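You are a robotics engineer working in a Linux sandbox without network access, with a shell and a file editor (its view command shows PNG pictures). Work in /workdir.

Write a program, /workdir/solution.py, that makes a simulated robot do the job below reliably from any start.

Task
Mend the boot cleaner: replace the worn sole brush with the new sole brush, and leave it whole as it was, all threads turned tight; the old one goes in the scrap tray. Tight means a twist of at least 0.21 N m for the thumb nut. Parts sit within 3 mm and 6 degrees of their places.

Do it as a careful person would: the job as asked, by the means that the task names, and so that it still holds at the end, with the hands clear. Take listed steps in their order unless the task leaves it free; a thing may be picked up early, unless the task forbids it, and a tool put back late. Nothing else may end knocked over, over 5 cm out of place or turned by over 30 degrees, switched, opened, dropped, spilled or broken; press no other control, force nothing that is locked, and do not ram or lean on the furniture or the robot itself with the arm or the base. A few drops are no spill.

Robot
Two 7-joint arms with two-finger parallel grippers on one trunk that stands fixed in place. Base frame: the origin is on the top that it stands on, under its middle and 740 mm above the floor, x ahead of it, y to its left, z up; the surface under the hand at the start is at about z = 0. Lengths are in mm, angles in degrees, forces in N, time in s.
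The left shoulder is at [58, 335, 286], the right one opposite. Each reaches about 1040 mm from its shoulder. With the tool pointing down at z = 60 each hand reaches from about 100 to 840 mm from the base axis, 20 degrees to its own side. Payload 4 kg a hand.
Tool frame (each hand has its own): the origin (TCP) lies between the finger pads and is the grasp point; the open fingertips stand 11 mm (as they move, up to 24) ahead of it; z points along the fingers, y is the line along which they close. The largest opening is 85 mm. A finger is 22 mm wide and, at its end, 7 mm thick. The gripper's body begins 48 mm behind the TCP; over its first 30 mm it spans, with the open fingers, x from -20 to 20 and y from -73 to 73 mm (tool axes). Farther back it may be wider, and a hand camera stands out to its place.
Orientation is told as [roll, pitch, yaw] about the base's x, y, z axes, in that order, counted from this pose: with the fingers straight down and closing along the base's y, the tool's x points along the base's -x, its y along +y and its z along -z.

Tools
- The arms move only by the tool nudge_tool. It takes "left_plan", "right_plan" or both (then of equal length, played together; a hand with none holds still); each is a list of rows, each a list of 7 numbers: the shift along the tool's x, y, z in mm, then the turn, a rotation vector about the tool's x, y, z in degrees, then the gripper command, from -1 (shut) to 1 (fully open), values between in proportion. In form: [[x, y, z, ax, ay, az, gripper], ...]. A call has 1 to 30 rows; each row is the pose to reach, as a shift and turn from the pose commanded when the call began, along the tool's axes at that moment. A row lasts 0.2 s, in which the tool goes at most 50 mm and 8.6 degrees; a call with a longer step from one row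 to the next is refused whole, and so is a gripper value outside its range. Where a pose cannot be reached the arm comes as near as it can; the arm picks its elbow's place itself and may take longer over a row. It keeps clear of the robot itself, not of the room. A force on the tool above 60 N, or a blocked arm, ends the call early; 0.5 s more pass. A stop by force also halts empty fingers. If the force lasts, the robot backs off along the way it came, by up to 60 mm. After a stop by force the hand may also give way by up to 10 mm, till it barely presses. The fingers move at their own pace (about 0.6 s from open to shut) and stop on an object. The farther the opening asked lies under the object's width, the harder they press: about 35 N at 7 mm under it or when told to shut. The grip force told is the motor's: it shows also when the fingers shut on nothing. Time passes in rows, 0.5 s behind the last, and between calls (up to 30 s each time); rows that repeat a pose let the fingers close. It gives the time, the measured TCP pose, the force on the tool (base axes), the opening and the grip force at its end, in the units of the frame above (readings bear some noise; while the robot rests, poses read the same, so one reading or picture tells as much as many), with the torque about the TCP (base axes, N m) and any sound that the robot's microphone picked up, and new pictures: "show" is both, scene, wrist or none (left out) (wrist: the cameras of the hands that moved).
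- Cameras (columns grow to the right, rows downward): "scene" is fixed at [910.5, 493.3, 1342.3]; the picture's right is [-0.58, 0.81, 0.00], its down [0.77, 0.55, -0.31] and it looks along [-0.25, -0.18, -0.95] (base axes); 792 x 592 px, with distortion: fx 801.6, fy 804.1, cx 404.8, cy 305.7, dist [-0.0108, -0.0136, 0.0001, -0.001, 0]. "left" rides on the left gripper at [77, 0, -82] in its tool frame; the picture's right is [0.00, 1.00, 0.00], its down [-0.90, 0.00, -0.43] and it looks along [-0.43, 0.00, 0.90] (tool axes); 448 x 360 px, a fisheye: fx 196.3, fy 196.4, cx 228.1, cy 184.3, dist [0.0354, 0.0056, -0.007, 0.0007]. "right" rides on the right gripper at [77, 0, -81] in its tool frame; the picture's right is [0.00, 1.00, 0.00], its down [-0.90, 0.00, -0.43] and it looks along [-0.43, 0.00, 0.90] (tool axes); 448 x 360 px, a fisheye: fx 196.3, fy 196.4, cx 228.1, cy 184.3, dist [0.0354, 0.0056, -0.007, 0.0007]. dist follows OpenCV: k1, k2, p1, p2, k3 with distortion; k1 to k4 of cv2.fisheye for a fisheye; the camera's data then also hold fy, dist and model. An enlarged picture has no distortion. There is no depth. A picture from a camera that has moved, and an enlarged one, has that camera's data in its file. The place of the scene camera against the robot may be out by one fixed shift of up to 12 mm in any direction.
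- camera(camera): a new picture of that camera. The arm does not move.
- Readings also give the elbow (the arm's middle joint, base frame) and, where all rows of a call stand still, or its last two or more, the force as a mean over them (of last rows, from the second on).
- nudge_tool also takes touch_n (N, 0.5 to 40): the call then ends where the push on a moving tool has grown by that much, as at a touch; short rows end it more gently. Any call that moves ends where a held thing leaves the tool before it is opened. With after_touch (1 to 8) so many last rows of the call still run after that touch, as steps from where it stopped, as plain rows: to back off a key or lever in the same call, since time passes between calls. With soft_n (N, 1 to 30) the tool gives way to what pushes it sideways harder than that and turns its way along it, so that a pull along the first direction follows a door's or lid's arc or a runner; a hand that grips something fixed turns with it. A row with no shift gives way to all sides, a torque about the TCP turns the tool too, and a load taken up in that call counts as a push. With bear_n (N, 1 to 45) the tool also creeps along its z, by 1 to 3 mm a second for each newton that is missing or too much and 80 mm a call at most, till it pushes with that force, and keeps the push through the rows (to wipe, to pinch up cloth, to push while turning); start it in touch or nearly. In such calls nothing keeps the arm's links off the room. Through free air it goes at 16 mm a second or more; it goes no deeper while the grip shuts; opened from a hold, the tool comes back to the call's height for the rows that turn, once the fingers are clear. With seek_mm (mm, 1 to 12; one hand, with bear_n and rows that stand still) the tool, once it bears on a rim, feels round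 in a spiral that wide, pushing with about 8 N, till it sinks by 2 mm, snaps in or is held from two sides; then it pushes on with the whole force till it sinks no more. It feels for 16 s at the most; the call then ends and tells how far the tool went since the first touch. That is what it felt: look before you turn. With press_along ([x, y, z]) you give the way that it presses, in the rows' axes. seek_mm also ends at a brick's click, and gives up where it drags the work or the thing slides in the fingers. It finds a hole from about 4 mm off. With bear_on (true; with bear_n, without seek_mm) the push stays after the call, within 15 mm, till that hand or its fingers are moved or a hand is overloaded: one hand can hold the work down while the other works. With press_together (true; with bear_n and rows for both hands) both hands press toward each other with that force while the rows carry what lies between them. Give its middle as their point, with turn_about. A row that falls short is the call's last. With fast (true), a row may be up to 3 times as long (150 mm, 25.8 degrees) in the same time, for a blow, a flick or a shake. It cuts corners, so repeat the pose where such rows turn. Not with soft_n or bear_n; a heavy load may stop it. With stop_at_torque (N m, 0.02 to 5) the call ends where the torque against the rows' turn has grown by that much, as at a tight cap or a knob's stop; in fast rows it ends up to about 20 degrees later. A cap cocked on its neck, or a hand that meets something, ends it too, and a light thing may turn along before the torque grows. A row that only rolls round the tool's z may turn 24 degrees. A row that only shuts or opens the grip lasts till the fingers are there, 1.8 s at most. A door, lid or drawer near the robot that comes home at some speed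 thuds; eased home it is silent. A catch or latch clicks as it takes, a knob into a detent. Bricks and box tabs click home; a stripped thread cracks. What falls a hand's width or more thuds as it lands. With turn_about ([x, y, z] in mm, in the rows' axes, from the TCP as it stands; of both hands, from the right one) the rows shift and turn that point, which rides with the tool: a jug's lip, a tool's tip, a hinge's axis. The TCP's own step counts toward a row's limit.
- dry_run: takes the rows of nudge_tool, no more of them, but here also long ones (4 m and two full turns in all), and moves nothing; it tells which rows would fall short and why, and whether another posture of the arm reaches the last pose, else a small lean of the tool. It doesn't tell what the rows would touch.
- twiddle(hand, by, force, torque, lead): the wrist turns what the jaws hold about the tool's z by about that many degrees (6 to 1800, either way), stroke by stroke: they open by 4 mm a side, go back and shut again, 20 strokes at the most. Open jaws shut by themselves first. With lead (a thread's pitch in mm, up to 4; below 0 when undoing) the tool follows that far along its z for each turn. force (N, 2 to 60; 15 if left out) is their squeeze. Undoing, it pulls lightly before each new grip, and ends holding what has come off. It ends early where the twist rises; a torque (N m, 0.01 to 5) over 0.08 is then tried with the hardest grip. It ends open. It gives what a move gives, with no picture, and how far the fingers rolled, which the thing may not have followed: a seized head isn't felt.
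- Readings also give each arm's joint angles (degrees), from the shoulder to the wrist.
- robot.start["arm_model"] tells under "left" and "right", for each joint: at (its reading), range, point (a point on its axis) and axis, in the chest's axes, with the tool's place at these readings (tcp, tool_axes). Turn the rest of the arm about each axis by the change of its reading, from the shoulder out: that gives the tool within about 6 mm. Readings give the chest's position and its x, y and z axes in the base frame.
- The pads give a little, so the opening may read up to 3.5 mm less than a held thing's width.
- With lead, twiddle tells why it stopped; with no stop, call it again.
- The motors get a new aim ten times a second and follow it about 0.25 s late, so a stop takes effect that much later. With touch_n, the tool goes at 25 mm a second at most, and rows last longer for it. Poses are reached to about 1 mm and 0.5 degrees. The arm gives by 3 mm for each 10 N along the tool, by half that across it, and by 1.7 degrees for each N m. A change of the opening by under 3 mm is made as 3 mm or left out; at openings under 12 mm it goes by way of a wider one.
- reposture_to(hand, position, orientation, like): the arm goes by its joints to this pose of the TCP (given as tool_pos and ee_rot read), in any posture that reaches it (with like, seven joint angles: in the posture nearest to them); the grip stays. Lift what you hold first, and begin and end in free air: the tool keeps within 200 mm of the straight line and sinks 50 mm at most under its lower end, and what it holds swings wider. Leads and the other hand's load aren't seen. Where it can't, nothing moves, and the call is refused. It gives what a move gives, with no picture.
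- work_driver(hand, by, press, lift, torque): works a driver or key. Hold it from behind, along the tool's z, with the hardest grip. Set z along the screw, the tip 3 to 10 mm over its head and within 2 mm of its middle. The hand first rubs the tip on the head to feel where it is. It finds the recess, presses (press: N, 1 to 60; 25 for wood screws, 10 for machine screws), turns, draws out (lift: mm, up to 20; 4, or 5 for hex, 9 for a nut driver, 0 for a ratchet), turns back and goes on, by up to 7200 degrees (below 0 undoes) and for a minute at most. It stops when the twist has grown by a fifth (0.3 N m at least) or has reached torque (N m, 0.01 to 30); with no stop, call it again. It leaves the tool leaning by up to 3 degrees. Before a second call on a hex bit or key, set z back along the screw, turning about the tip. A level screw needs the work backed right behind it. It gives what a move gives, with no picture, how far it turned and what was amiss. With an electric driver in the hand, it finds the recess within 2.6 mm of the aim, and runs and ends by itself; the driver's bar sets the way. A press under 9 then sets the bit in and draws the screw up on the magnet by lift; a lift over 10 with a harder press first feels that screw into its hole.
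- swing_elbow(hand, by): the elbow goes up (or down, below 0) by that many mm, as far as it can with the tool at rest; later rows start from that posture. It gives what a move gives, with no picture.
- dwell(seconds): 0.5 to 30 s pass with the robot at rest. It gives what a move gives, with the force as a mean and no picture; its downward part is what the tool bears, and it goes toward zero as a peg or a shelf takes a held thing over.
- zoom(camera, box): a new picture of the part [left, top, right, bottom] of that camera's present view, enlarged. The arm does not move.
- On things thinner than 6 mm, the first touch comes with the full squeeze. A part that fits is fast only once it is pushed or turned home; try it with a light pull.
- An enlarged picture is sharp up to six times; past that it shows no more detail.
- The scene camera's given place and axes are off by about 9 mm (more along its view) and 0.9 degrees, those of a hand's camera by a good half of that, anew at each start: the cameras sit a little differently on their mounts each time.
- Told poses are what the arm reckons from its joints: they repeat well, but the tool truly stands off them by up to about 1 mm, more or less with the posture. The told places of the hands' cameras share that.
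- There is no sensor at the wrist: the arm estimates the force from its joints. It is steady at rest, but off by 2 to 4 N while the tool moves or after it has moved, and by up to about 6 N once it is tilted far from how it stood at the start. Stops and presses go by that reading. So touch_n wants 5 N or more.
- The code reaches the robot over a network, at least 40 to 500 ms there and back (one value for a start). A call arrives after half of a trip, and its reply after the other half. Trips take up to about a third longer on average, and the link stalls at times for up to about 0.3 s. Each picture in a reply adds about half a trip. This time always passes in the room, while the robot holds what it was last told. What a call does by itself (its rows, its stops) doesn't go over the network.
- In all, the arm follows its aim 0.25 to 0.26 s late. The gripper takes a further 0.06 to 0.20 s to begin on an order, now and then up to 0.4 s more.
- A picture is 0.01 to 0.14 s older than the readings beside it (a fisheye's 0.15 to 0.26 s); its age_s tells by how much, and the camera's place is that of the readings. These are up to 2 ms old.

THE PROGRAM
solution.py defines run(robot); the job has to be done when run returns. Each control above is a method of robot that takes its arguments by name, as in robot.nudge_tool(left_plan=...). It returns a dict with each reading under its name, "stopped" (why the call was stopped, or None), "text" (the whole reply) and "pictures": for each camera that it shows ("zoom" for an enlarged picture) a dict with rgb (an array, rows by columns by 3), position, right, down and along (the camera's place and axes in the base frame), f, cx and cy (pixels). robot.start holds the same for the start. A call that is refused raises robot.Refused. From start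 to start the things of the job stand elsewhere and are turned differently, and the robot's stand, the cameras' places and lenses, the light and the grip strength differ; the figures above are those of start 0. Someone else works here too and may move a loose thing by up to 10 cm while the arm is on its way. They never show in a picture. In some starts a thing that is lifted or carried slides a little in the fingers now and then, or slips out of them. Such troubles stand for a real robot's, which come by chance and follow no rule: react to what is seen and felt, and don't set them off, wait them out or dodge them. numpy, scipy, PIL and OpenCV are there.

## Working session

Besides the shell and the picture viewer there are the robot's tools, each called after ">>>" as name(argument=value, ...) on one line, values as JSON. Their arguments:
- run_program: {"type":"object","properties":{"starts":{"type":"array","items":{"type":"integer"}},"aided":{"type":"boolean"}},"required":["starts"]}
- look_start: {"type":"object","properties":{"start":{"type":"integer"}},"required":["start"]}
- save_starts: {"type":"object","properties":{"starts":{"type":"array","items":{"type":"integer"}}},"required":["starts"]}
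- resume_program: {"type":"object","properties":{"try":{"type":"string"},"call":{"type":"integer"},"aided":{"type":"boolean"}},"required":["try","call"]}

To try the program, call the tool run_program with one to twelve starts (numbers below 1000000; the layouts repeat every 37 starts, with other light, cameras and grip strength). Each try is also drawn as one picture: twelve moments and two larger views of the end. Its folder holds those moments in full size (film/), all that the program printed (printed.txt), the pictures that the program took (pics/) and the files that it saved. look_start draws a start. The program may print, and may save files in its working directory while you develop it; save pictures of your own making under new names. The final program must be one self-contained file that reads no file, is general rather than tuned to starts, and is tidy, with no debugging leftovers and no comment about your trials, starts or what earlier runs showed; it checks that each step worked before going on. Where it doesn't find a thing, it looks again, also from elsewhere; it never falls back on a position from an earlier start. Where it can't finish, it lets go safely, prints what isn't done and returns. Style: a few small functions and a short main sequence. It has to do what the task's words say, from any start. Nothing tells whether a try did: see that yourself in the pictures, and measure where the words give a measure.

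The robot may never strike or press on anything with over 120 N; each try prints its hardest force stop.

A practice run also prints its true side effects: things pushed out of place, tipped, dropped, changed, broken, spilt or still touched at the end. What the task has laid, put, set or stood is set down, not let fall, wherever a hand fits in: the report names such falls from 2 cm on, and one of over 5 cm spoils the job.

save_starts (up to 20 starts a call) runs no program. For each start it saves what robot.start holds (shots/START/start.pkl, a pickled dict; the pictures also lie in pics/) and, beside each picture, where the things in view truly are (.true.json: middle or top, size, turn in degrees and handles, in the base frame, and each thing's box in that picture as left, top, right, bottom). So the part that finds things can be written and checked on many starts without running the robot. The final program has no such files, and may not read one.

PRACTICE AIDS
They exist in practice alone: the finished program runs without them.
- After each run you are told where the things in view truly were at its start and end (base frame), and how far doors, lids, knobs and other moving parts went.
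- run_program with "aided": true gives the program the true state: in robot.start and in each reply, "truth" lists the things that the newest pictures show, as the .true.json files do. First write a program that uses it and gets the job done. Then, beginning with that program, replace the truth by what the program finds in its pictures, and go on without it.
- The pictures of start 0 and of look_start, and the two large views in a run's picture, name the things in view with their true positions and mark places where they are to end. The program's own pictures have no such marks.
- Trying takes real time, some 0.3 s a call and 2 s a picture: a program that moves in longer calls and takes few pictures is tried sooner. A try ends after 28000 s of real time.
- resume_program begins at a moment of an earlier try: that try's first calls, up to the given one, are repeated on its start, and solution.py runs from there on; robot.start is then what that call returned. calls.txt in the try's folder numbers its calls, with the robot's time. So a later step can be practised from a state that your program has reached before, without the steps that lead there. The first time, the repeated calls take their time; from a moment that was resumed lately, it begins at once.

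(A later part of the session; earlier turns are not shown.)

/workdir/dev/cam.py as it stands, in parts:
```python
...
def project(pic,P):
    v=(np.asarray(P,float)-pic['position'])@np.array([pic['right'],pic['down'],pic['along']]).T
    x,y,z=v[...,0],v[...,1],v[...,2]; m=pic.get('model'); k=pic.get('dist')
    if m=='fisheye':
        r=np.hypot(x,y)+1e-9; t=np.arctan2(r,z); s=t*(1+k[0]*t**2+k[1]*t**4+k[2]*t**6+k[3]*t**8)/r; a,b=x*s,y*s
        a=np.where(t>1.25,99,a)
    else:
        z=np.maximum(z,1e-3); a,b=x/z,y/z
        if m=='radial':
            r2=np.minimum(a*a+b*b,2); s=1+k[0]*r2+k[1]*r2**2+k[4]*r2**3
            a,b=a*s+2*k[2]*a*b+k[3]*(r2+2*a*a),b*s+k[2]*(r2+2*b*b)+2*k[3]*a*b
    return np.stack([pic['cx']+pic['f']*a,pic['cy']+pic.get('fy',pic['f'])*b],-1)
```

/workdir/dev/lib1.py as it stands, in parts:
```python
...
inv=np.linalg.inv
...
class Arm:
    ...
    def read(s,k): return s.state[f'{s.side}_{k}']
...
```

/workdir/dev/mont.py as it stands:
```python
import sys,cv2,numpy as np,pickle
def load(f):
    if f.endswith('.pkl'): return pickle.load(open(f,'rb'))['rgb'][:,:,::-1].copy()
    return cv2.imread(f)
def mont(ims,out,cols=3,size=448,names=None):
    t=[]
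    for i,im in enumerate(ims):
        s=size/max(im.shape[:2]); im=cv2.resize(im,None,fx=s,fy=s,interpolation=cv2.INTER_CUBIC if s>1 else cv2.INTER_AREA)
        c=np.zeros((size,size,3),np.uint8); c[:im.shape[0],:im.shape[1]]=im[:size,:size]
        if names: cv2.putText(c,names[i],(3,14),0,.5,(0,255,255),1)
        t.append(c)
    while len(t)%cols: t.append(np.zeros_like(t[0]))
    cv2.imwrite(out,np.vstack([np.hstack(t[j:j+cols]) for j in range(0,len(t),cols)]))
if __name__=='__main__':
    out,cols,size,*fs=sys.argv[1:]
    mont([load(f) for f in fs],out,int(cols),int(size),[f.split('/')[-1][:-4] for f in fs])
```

View /tmp/m.png

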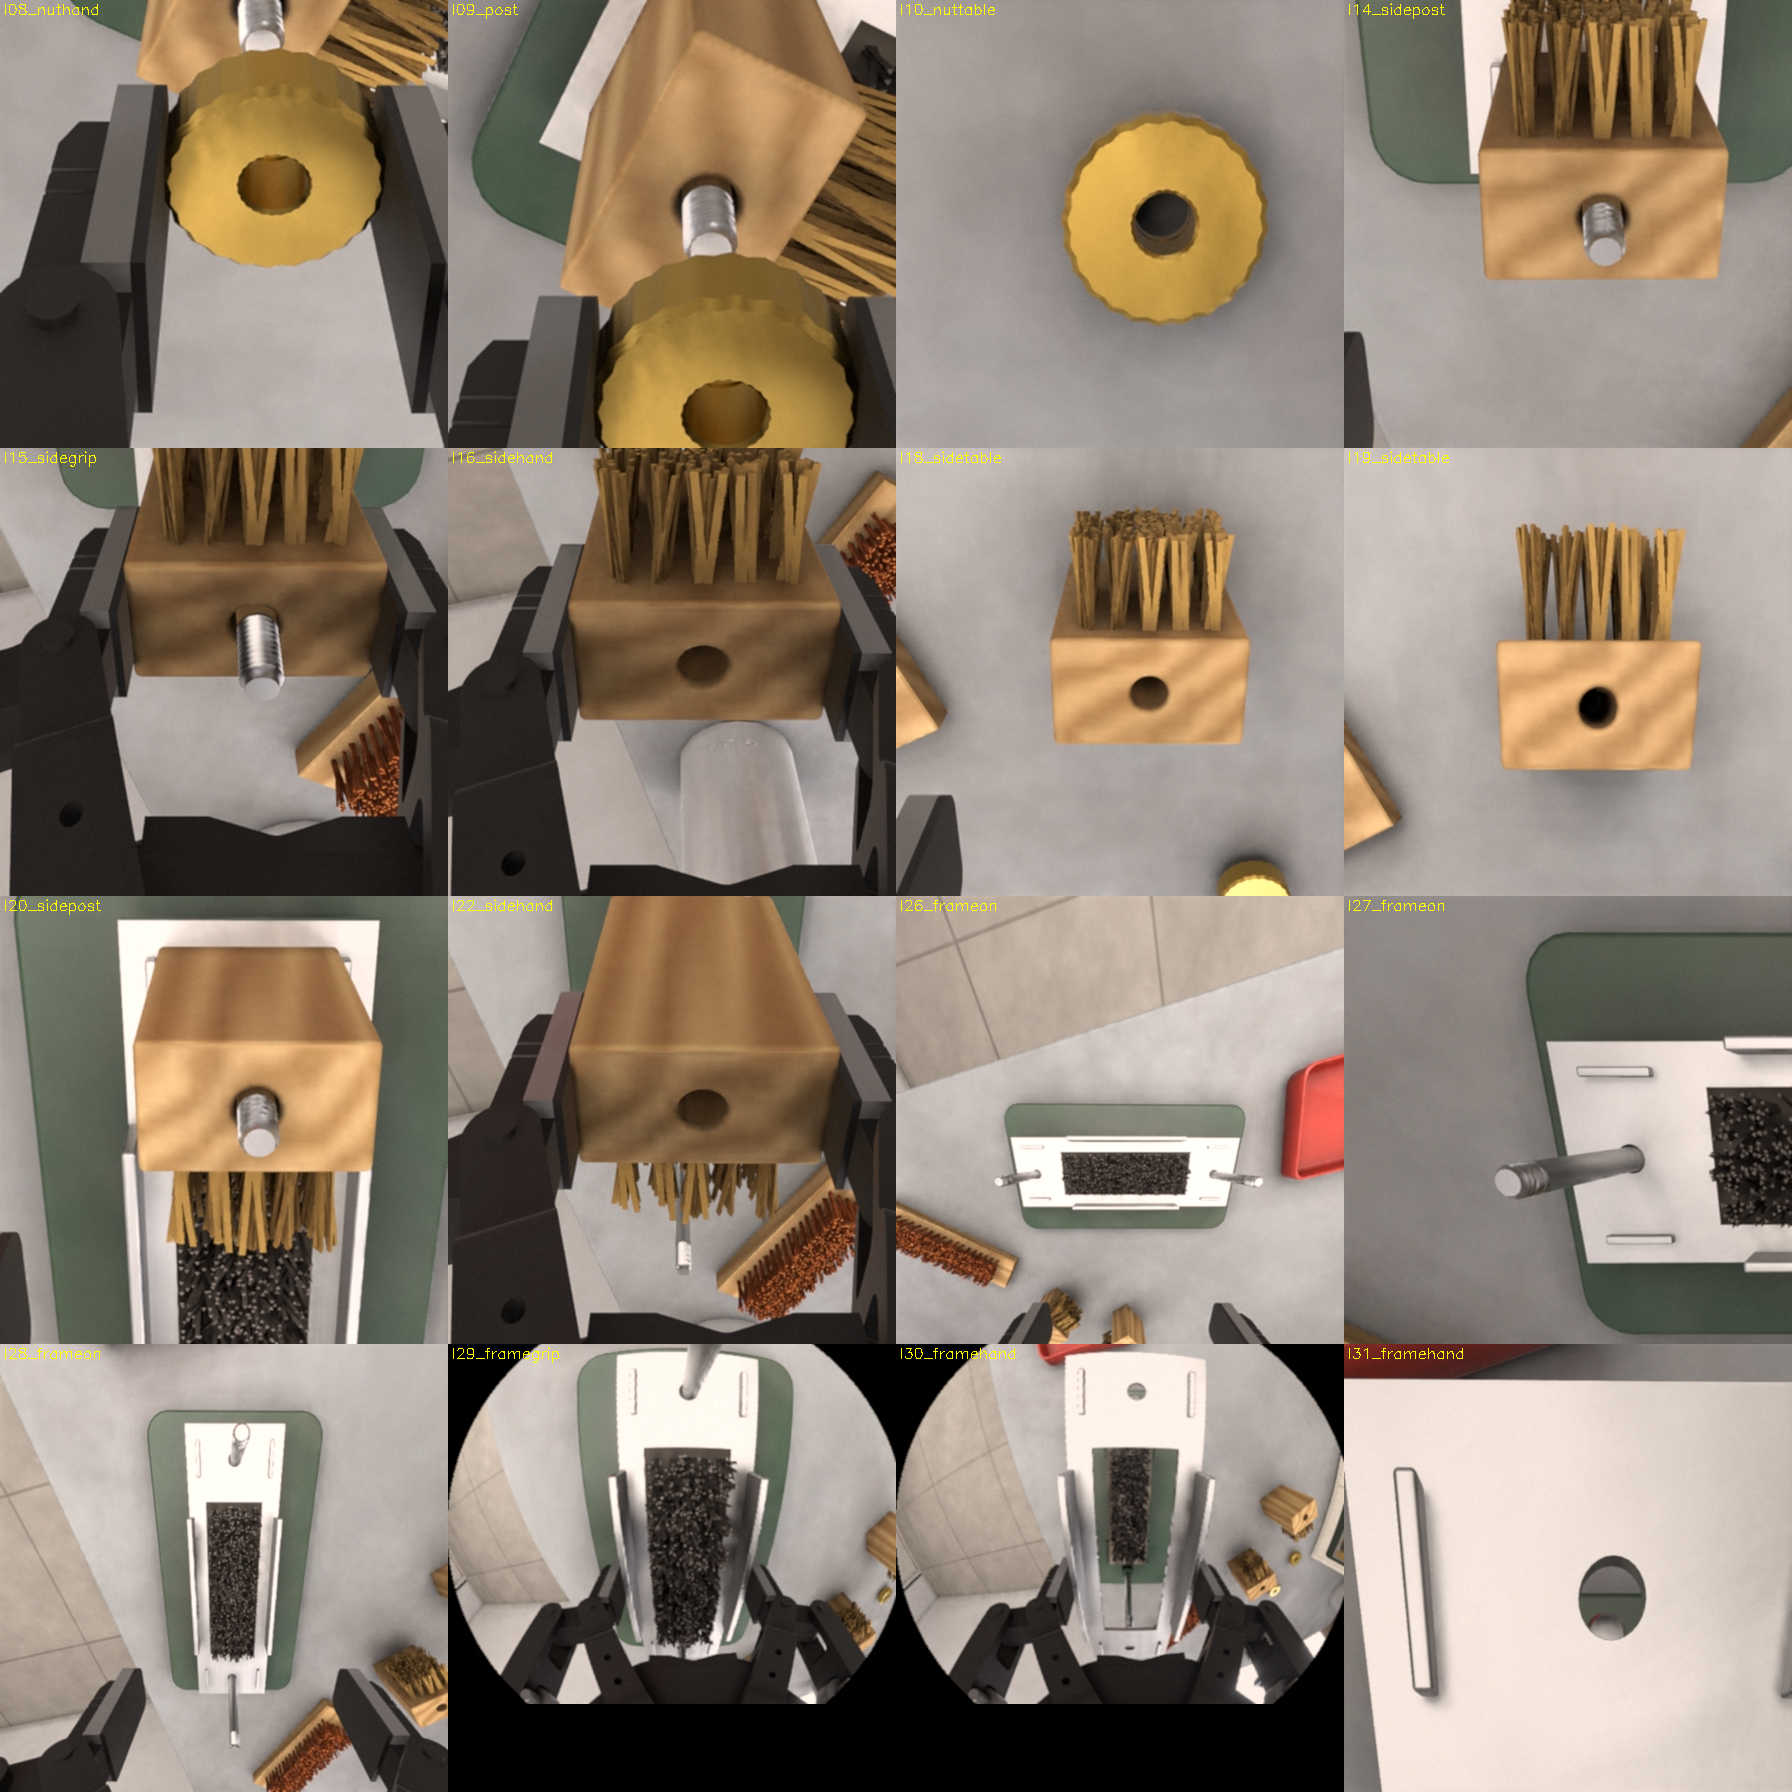

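View /tmp/m2.png

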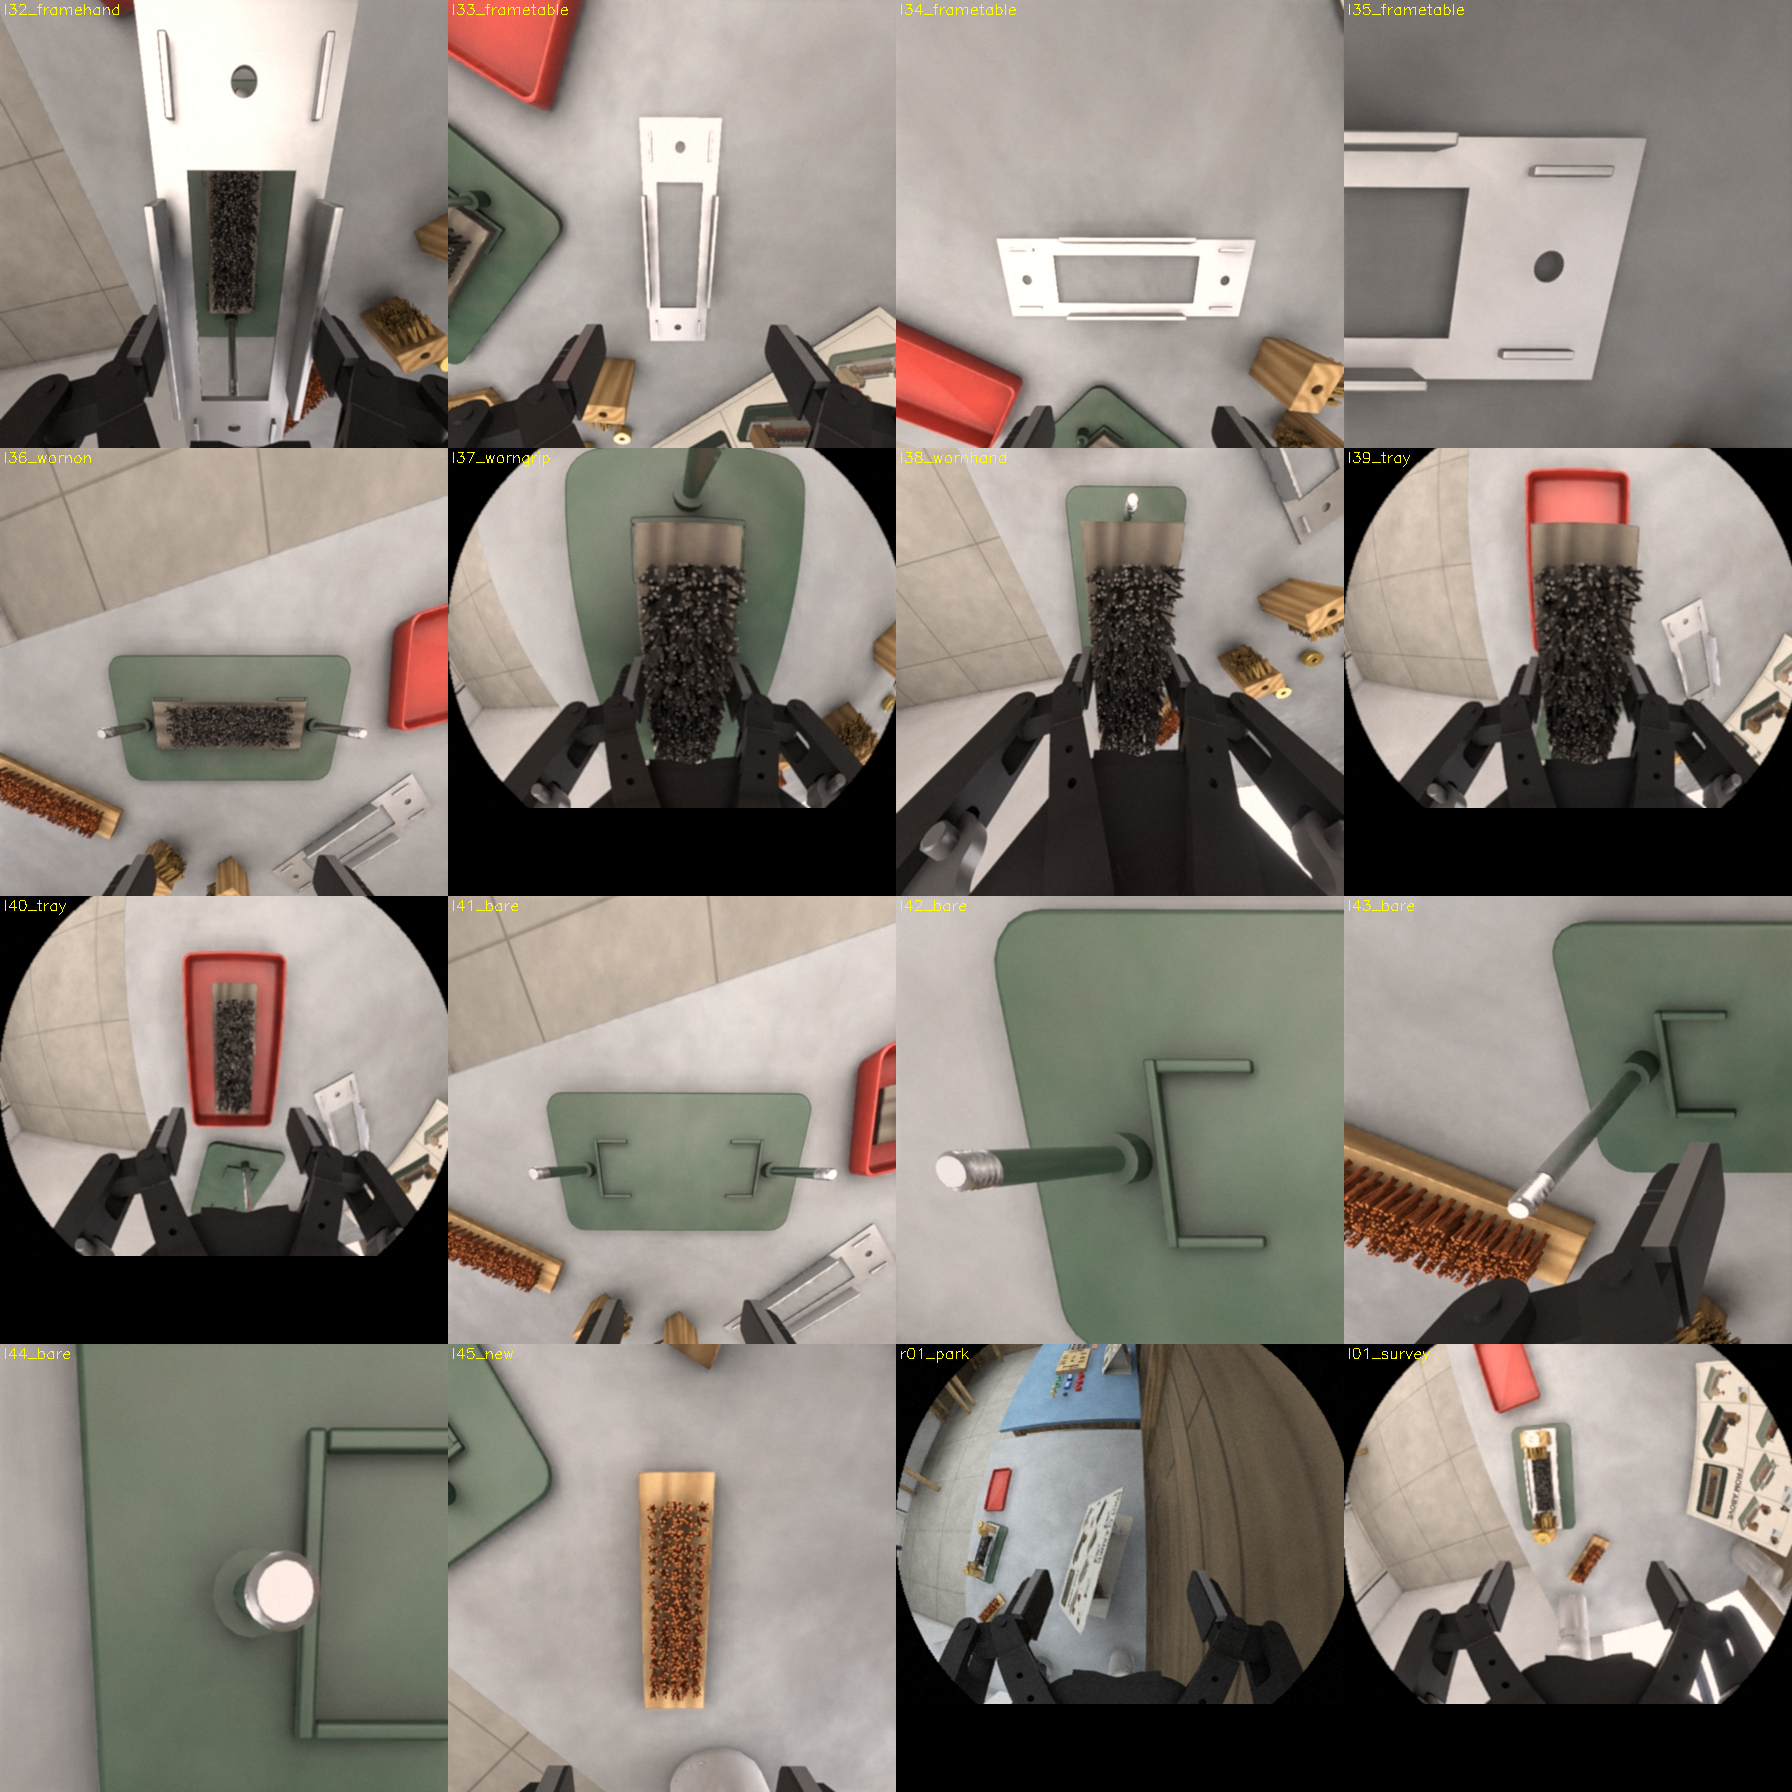

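```bash
cd /workdir; mkdir -p src; cat > src/a_geometry.py <<'EOF'
"""Mends the boot cleaner: takes it apart, swaps the sole brush and builds it up again.

Poses are 4x4 matrices in the base frame, in mm. A hand's pose has its origin at the TCP, z up
the wrist, y along the fingers' travel and the camera on its -x side. A part's pose has its
origin in the middle of its underside.
"""
import cv2
import numpy as np
from numpy.linalg import inv, norm
from scipy.optimize import least_squares
from scipy.spatial.transform import Rotation


class Unfinished(Exception):
    """The job cannot go on."""


# ---------------------------------------------------------------- poses

def pose(x=0.0, y=0.0, z=0.0, yaw=0.0, pitch=0.0, roll=0.0):
    T = np.eye(4)
    T[:3, :3] = Rotation.from_euler("xyz", [roll, pitch, yaw], degrees=True).as_matrix()
    T[:3, 3] = x, y, z
    return T


def step(d):
    """The pose of a shift and a rotation vector in degrees."""
    T = pose(*d[:3])
    T[:3, :3] = Rotation.from_rotvec(d[3:], degrees=True).as_matrix()
    return T


def step_between(A, B):
    D = inv(A) @ B
    return np.r_[D[:3, 3], Rotation.from_matrix(D[:3, :3]).as_rotvec(degrees=True)]


def apply(T, points):
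    return np.asarray(points, float) @ T[:3, :3].T + T[:3, 3]


def wrap(angle):
    return (angle + 180) % 360 - 180


def bearing(v):
    return np.degrees(np.arctan2(v[1], v[0]))


def yaw_of(T):
    return bearing(T[:2, 0])


def tilt_of(T):
    return np.degrees(np.arccos(np.clip(T[2, 2], -1, 1)))


def raised(T, dz):
    return pose(z=dz) @ T


def at_height(T, z):
    return raised(T, z - T[2, 3])


def levelled(T):
    return pose(*T[:3, 3], yaw_of(T))


def apart(A, B):
    return norm(A[:2, 3] - B[:2, 3])


def grid(xs, ys):
    return np.stack(np.meshgrid(xs, ys, indexing="ij"), -1).reshape(-1, 2)


def span(reach, pitch):
    return np.arange(-int(reach / pitch), int(reach / pitch) + 1) * pitch

EOF
cat > src/b_shapes.py <<'EOF'

# ---------------------------------------------------------------- the parts' shapes

class Outline:
    """The rim of an upright prism with round corners, as points with outward normals.

    cue names the colour in which the inside stands out from what lies round it.
    """

    def __init__(self, length, width, radius, bottom, top, cue, x=0.0, count=80):
        t = (np.arange(count) + 0.5) / count
        a, b, arc = length / 2 - radius, width / 2 - radius, np.pi / 2 * radius
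        ends = np.cumsum([0] + [2 * b, arc, 2 * a, arc] * 2)
        knots = np.repeat([[a, -b], [a, b], [-a, b], [-a, -b], [a, -b]], 2, axis=0)[1:]
        angle = np.interp(t * ends[-1], ends, np.repeat(np.arange(5), 2)[:-1] * np.pi / 2)
        self.normals = np.c_[np.cos(angle), np.sin(angle), 0 * t]
        core = [np.interp(t * ends[-1], ends, knots[:, k]) for k in (0, 1)]
        self.points = np.c_[core[0] + x, core[1], 0 * t + top] + radius * self.normals
        self.drop, self.cue = top - bottom, cue

    def silhouette(self, eye):
        """The rim seen from eye (part frame): the bottom one where the side shows."""
        facing = ((eye[..., None, :] - self.points) * self.normals).sum(-1) > 0
        return self.points - facing[..., None] * [0, 0, self.drop]


def block(length, width, bottom, top, x=0.0, y=0.0):
    return np.array([[x - length / 2, y - width / 2, bottom], [x + length / 2, y + width / 2, top]])


class Shape:
    """What a thing looks like (outlines), the room it takes (blocks) and how it is gripped."""

    def __init__(self, outlines, blocks, symmetry=180, width=0.0, grip_height=0.0):
        self.outlines, self.blocks, self.symmetry = outlines, blocks, symmetry
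        self.width, self.grip_height = width, grip_height
        low, high = np.min(blocks, axis=(0, 1)), np.max(blocks, axis=(0, 1))
        self.height = high[2]
        self.corners = np.c_[np.repeat(grid(*np.c_[low, high][:2]), 2, axis=0), [0, high[2]] * 4]


POST_X, POST_TOP, PITCH = 100.0, 123.0, 1.25
BASE = Shape([Outline(270, 140, 20, 0, 14, "green", count=160)],
             [block(262, 132, 0, 14), block(8, 8, 14, POST_TOP, POST_X), block(8, 8, 14, POST_TOP, -POST_X)])
TRAY = Shape([Outline(220, 110, 10, 0, 30, "red")], [block(214, 104, 0, 30)])
NEW_BRUSH = Shape([Outline(170, 50, 0.5, 0, 16, "warm", count=160)],
                  [block(170, 50, 0, 16), block(140, 46, 16, 41)], width=50, grip_height=25)
WORN_BRUSH = Shape([Outline(170, 50, 0.5, 0, 16, "any", count=160)],
                   [block(170, 50, 0, 16), block(140, 46, 16, 41)], width=50, grip_height=25)
FRAME = Shape([Outline(244, 72, 0.5, 4, 4, "any", count=160), Outline(136, 42, 0.5, 4, 4, "any"),
               Outline(10, 10, 5, 4, 4, "any", POST_X, 20), Outline(10, 10, 5, 4, 4, "any", -POST_X, 20)],
              [block(244, 72, 0, 4), block(122, 6, 4, 24, y=34), block(122, 6, 4, 24, y=-34)],
              width=72, grip_height=25)
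SIDE_BRUSH = Shape([Outline(30, 50, 1, 0, 75, "warm"), Outline(9.5, 9.5, 4.75, 75, 75, "dark", count=24)],
                   [block(30, 50, 0, 75), block(26, 46, 22, 72, x=28)], 360, width=50, grip_height=66)
NUT = Shape([Outline(29.5, 29.5, 14.75, 6, 16, "warm", count=60), Outline(9.5, 9.5, 4.75, 16, 16, "dark", count=24)],
            [block(24, 24, 0, 16)], 0, width=30, grip_height=26)

EOF
cat > src/c_vision.py <<'EOF'

# ---------------------------------------------------------------- vision

CUES = {"green": [-0.5, 1, -0.5], "warm": [0.5, 0, -0.5], "red": [0.5, -0.5, 0], "dark": [-0.17] * 3}
FULL_CONTRAST = 0.12


class View:
    """A picture and the pose of its camera, corrected by the error of the camera's mount."""

    def __init__(self, picture, mount=np.eye(4)):
        self.lens = picture
        self.told = pose(*picture["position"])
        axes = np.c_[picture["right"], picture["down"], picture["along"]]
        self.told[:3, :3] = Rotation.from_matrix(axes).as_matrix()
        self.pose = self.told @ mount
        if "rgb" in picture:
            smooth = cv2.GaussianBlur(picture["rgb"].astype(np.float32), (0, 0), 0.7)
            self.colours = np.log(smooth + 25)

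    def project(self, points):
        x, y, z = np.moveaxis(apply(inv(self.pose), points), -1, 0)
        model, k = self.lens.get("model"), self.lens.get("dist")
        if model == "fisheye":
            r = np.hypot(x, y) + 1e-9
            t = np.arctan2(r, z)
            scale = np.where(t < 1.1, t * np.polyval([*k[::-1], 1], t * t), 9) / r
        else:
            scale = 1 / np.maximum(z, 1e-3)
            if model == "radial":
                scale = scale * np.polyval([k[1], k[0], 1], np.minimum((x * x + y * y) * scale ** 2, 2))
        f, fy = self.lens["f"], self.lens.get("fy", self.lens["f"])
        return np.stack([self.lens["cx"] + f * x * scale, self.lens["cy"] + fy * y * scale], -1)

    def sample(self, pixels):
        """Log colours at pixels; NaN outside the picture."""
        flat = np.clip(pixels, -9, 9999).astype(np.float32).reshape(-1, pixels.shape[-2], 2)
        parts = [cv2.remap(self.colours, flat[i:i + 30000], None, cv2.INTER_LINEAR, borderValue=(np.nan,) * 3)
                 for i in range(0, len(flat), 30000)]
        return np.concatenate(parts).reshape(*pixels.shape[:-1], 3)


def contrast(inside, outside, cue):
    change = np.nan_to_num(inside - outside)
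    if cue == "any":
        return 0.5 * norm(change, axis=-1)
    return change @ np.float32(CUES[cue])


def hidden(eye, points, solids):
    """Which points lie behind one of the solids, each a (pose, block) pair."""
    behind = np.zeros(len(points), bool)
    for T, box in solids:
        start, ray = apply(inv(T), eye), (points - eye) @ T[:3, :3]
        cuts = (box[:, None] - start) / np.where(np.abs(ray) < 1e-9, 1e-9, ray)
        enter, leave = cuts.min(0).max(1), cuts.max(0).min(1)
        behind |= (enter < leave) & (leave > 0) & ((1 - enter) * norm(ray, axis=1) > 3)
    return behind


def best_match(view, shape, guess, shifts, turns, slack):
    """Tries the shape at shifts (base frame) and turns of guess; gives the best pose and its score."""
    best, best_score = guess, -1.0
    outlines = [o for o in shape.outlines if np.ptp(o.points[:, 0]) > 3 * slack]
    shifts = np.c_[shifts, np.zeros(len(shifts))]
    for turn in turns:
        T = guess @ pose(yaw=turn)
        eyes = apply(inv(T), view.pose[:3, 3] - shifts)
        scores = []
        for outline in outlines:
            some = slice(None, None, 2 if slack < 2.5 else 4)
            rim = apply(T, outline.silhouette(eyes)[:, some]) + shifts[:, None]
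            out = slack * outline.normals[some] @ T[:3, :3].T
            gain = contrast(view.sample(view.project(rim - out)), view.sample(view.project(rim + out)), outline.cue)
            scores.append(np.tanh(gain / FULL_CONTRAST))
        score = np.concatenate(scores, axis=1).mean(1)
        if score.max() > best_score:
            best, best_score = pose(*shifts[score.argmax()]) @ T, score.max()
    return best, best_score


def find_edges(view, shape, T, reach, solids):
    """Seeks the picture's edge within reach mm of each visible point of the shape's outlines.

    Gives the points (part frame), their edges' pixels and normals, the mm per pixel there and
    how many points were in sight.
    """
    eye, found, in_sight = view.pose[:3, 3], [], 0
    solids = solids + [(T, box) for box in shape.blocks]
    for outline in shape.outlines:
        local = outline.silhouette(apply(inv(T), eye))
        rim, out = apply(T, local), outline.normals @ T[:3, :3].T
        pixel = view.project(rim)
        along = view.project(rim + 0.1 * np.cross(out, T[:3, 2])) - pixel
        along /= norm(along, axis=1, keepdims=True) + 1e-12
        across = along[:, ::-1] * [1, -1]
        across *= np.sign(((view.project(rim + 0.1 * out) - pixel) * across).sum(1))[:, None]
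        grain = ((rim - eye) @ view.pose[:3, 2]) / view.lens["f"]
        half = max(2.5, reach / max(np.median(grain), 0.05))
        offsets = span(half + 1.5, 0.5)
        lines = pixel[:, None] + offsets[:, None] * across[:, None]
        profile = np.mean([view.sample(lines + k * along[:, None]) for k in (-1.5, 0, 1.5)], axis=0)
        gain = contrast(profile[:, :-4], profile[:, 4:], outline.cue)
        offsets = offsets[2:-2]
        peaks = (gain[:, 1:-1] >= gain[:, :-2]) & (gain[:, 1:-1] > gain[:, 2:])
        i = 1 + (peaks * gain[:, 1:-1] * np.exp(-0.5 * (offsets[1:-1] / half) ** 2)).argmax(1)
        a, b, c = (gain[np.arange(len(i)), i + k] for k in (-1, 0, 1))
        offset = offsets[i] + 0.25 * (c - a) / np.maximum(2 * b - a - c, 1e-6)
        seen = np.isfinite(profile).all((1, 2)) & ~hidden(eye, rim, solids)
        good = seen & (b > FULL_CONTRAST / 4) & (b >= a) & (b >= c)
        in_sight += seen.sum()
        found.append(np.c_[local, pixel + offset[:, None] * across, across, grain][good])
    return np.concatenate(found), in_sight


def misfit(view, T, edges):
    """How many pixels each edge lies off the outline."""
    return ((view.project(apply(T, edges[:, :3])) - edges[:, 3:5]) * edges[:, 5:7]).sum(1)


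FLAT = np.array([30, 30, 1e-3, 1e-3, 1e-3, 20])
LEVEL = np.array([30, 30, 10, 1e-3, 1e-3, 20])
FREE = np.array([30, 30, 10, 10, 10, 20])


def refine(views, shape, T, freedom, solids, reaches=(3, 1.5, 0.8)):
    """Fits the outlines to the views' edges; gives the pose and the share of them that match."""
    for reach in reaches:
        edges, in_sight = zip(*(find_edges(view, shape, T, reach, solids) for view in views))
        if sum(map(len, edges)) < 15:
            return T, 0.0

        def errors(d):
            return np.concatenate([misfit(v, T @ step(d * freedom), e) for v, e in zip(views, edges)] + [d])
        fit = least_squares(errors, np.zeros(6), loss="cauchy", f_scale=max(0.7, reach), max_nfev=25)
        T = T @ step(fit.x * freedom)
    grain = np.concatenate(edges)[:, 7]
    close = np.abs(fit.fun[:-6]) < np.maximum(1.0, 0.6 / grain)
    return T, close.sum() / max(sum(in_sight), 40)


def calibrate(views, T, solids):
    """Fits the mount's error and the base's pose to views of the base from several hand poses."""
    mount, spread = inv(views[0].told) @ views[0].pose, np.array([5, 5, 5, 1, 1, 1])

    def place(x):
        for view in views:
            view.pose = view.told @ mount @ step(x[:6] * spread)
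        return T @ step(x[6:] * FLAT)
    own = [refine([v], BASE, best_match(v, BASE, T, grid(span(24, 3), span(24, 3)), span(4, 2), 3)[0], FREE, solids)[0]
           for v in views]
    edges = [find_edges(view, BASE, fitted, 1, solids)[0] for view, fitted in zip(views, own)]

    def errors(x):
        base = place(x)
        return np.concatenate([misfit(v, base, e) * e[:, 7] for v, e in zip(views, edges)] + [x])
    x = least_squares(errors, np.zeros(12), loss="soft_l1", f_scale=0.5).x
    return mount @ step(x[:6] * spread), place(x), np.median(np.abs(errors(x)))

EOF
cat > dev/off.py <<'EOF'
import glob,pickle,sys,time
sys.path.insert(0,'/workdir/dev')
from mont import mont
for f in sorted(glob.glob('/workdir/src/[a-d]_*.py')): exec(compile(open(f).read(),f,'exec'))
np.set_printoptions(precision=2,suppress=True,linewidth=200)
def brief(T): return np.r_[T[:3,3],yaw_of(T),Rotation.from_matrix(T[:3,:3]).as_euler('xyz',degrees=True)[[1,0]]]
def draw(view,items,solids=[],k=2,edges=True):
    im=cv2.resize(view.lens['rgb'][:,:,::-1].copy(),None,fx=k,fy=k,interpolation=cv2.INTER_CUBIC)
    for shape,T in items:
        for o in shape.outlines:
            P=apply(T,o.silhouette(apply(inv(T),view.pose[:3,3]))); h=hidden(view.pose[:3,3],P,solids+[(T,b) for b in shape.blocks])
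            for u,hh in zip(view.project(P),h):
                if np.abs(u).max()<5000: cv2.circle(im,tuple(np.round(((u+.5)*k-.5)*16).astype(int)),20,(255,120,0) if hh else (255,0,255),-1,cv2.LINE_AA,4)
    return im
EOF
cat > /tmp/a.py <<'EOF'
exec(open('/workdir/dev/off.py').read())
for run in('008_start0','008_start37'):
    L=lambda n:pickle.load(open(glob.glob(f'/workdir/runs/{run}/l{n:02d}*')[0],'rb'))
    B=pose(478,276,0,166)
    views=[View(L(n)) for n in(2,4,6)]
    t=time.time(); m,B2,e=calibrate(views,B,[]); print(step_between(np.eye(4),m),brief(B2),e,time.time()-t)
    for v in views:
        for fr in(FLAT,FREE):
            T,q=refine([v],BASE,B2,fr,[]); print('  ',brief(T),q)
    views=[View(L(n),m) for n in(26,28,36,41)]
    m2,B3,e=calibrate(views,B,[]); print(step_between(np.eye(4),m2),brief(B3),e)
    for v in views:
        for fr in(FLAT,FREE):
            T,q=refine([v],BASE,B3,fr,[]); print('  ',brief(T),q)
    pickle.dump((m,m2,B2,B3),open(f'/tmp/{run}.pkl','wb'))
    if run=='008_start0':
        ims=[draw(View(L(n),m),[(BASE,B2),(FRAME,B2@pose(z=30)),(NUT,B2@pose(100,0,109)),(SIDE_BRUSH,B2@pose(100,0,34,180))]) for n in(2,3)]
        ims+=[draw(View(L(n),m2),[(BASE,B3),(FRAME,B3@pose(z=30))]) for n in(27,42)]
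        mont(ims,'/tmp/m.png',2,896)
EOF
python3 /tmp/a.py
```

```text
[-6.38  1.56 -4.46 -0.35  0.22  0.27] [479.   274.38  -0.   165.45   0.    -0.  ] 0.19687872822405736 0.12812519073486328
   [479.04 274.34  -0.   165.41   0.    -0.  ] 0.8092105263157895
   [478.82 274.28  -0.25 165.45   0.24  -1.07] 0.7908496732026143
   [478.96 274.39   0.   165.55   0.    -0.  ] 0.8092105263157895
   [478.87 274.36   0.23 165.53   0.12  -0.05] 0.8092105263157895
   [479.09 274.37   0.   165.38  -0.    -0.  ] 0.802547770700637
   [479.18 274.34   0.07 165.37  -0.16  -0.02] 0.802547770700637
[-5.28  1.85 -4.39 -0.28 -0.02  0.18] [478.78 274.23  -0.   165.63  -0.    -0.  ] 0.11809317252923532
   [478.57 274.24   0.   165.58   0.    -0.  ] 0.8903225806451613
   [478.47 274.24   0.18 165.58   0.14  -0.39] 0.8903225806451613
   [478.81 274.22  -0.   165.72  -0.    -0.  ] 0.9050632911392406
   [478.87 274.16  -0.12 165.73  -0.13  -0.4 ] 0.910828025477707
   [478.89 274.24   0.   165.67  -0.    -0.  ] 1.0
   [478.99 274.2    0.11 165.68  -0.11  -0.25] 1.0
   [478.76 274.2   -0.   165.57   0.    -0.  ] 1.0
   [478.63 274.23  -0.16 165.56   0.14  -0.22] 1.0
[-0.24 -2.8  -7.09 -0.27  0.19  0.06] [479.41 277.31  -0.   166.22   0.    -0.  ] 0.18928686779795106 0.1163482666015625
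   [479.36 277.29   0.   166.21   0.    -0.  ] 0.8289473684210527
   [479.45 277.26   0.3  166.18  -0.14  -0.69] 0.8344370860927153
   [479.2  277.37  -0.   166.29   0.     0.  ] 0.8289473684210527
   [479.1  277.42   0.02 166.25   0.23   0.41] 0.8344370860927153
   [479.57 277.29   0.   166.17  -0.    -0.  ] 0.8607594936708861
   [479.59 277.29   0.   166.17  -0.04  -0.  ] 0.8607594936708861
[ 0.4  -1.7  -6.63 -0.27  0.19 -0.28] [474.62 276.57  -0.   166.25  -0.    -0.  ] 0.1704139787488997
   [474.6  276.64   0.   166.23  -0.    -0.  ] 0.948051948051948
   [474.57 276.61   0.32 166.23   0.12  -0.41] 0.9483870967741935
   [474.66 276.55   0.   166.34  -0.    -0.  ] 0.9113924050632911
   [474.67 276.55   0.13 166.34  -0.12  -0.01] 0.9113924050632911
   [474.69 276.62  -0.   166.22  -0.    -0.  ] 1.0
   [474.87 276.62  -0.18 166.25  -0.19  -0.06] 1.0
   [474.55 276.39  -0.   166.25  -0.    -0.  ] 1.0
   [474.56 276.38  -0.08 166.25  -0.01  -0.18] 1.0
```

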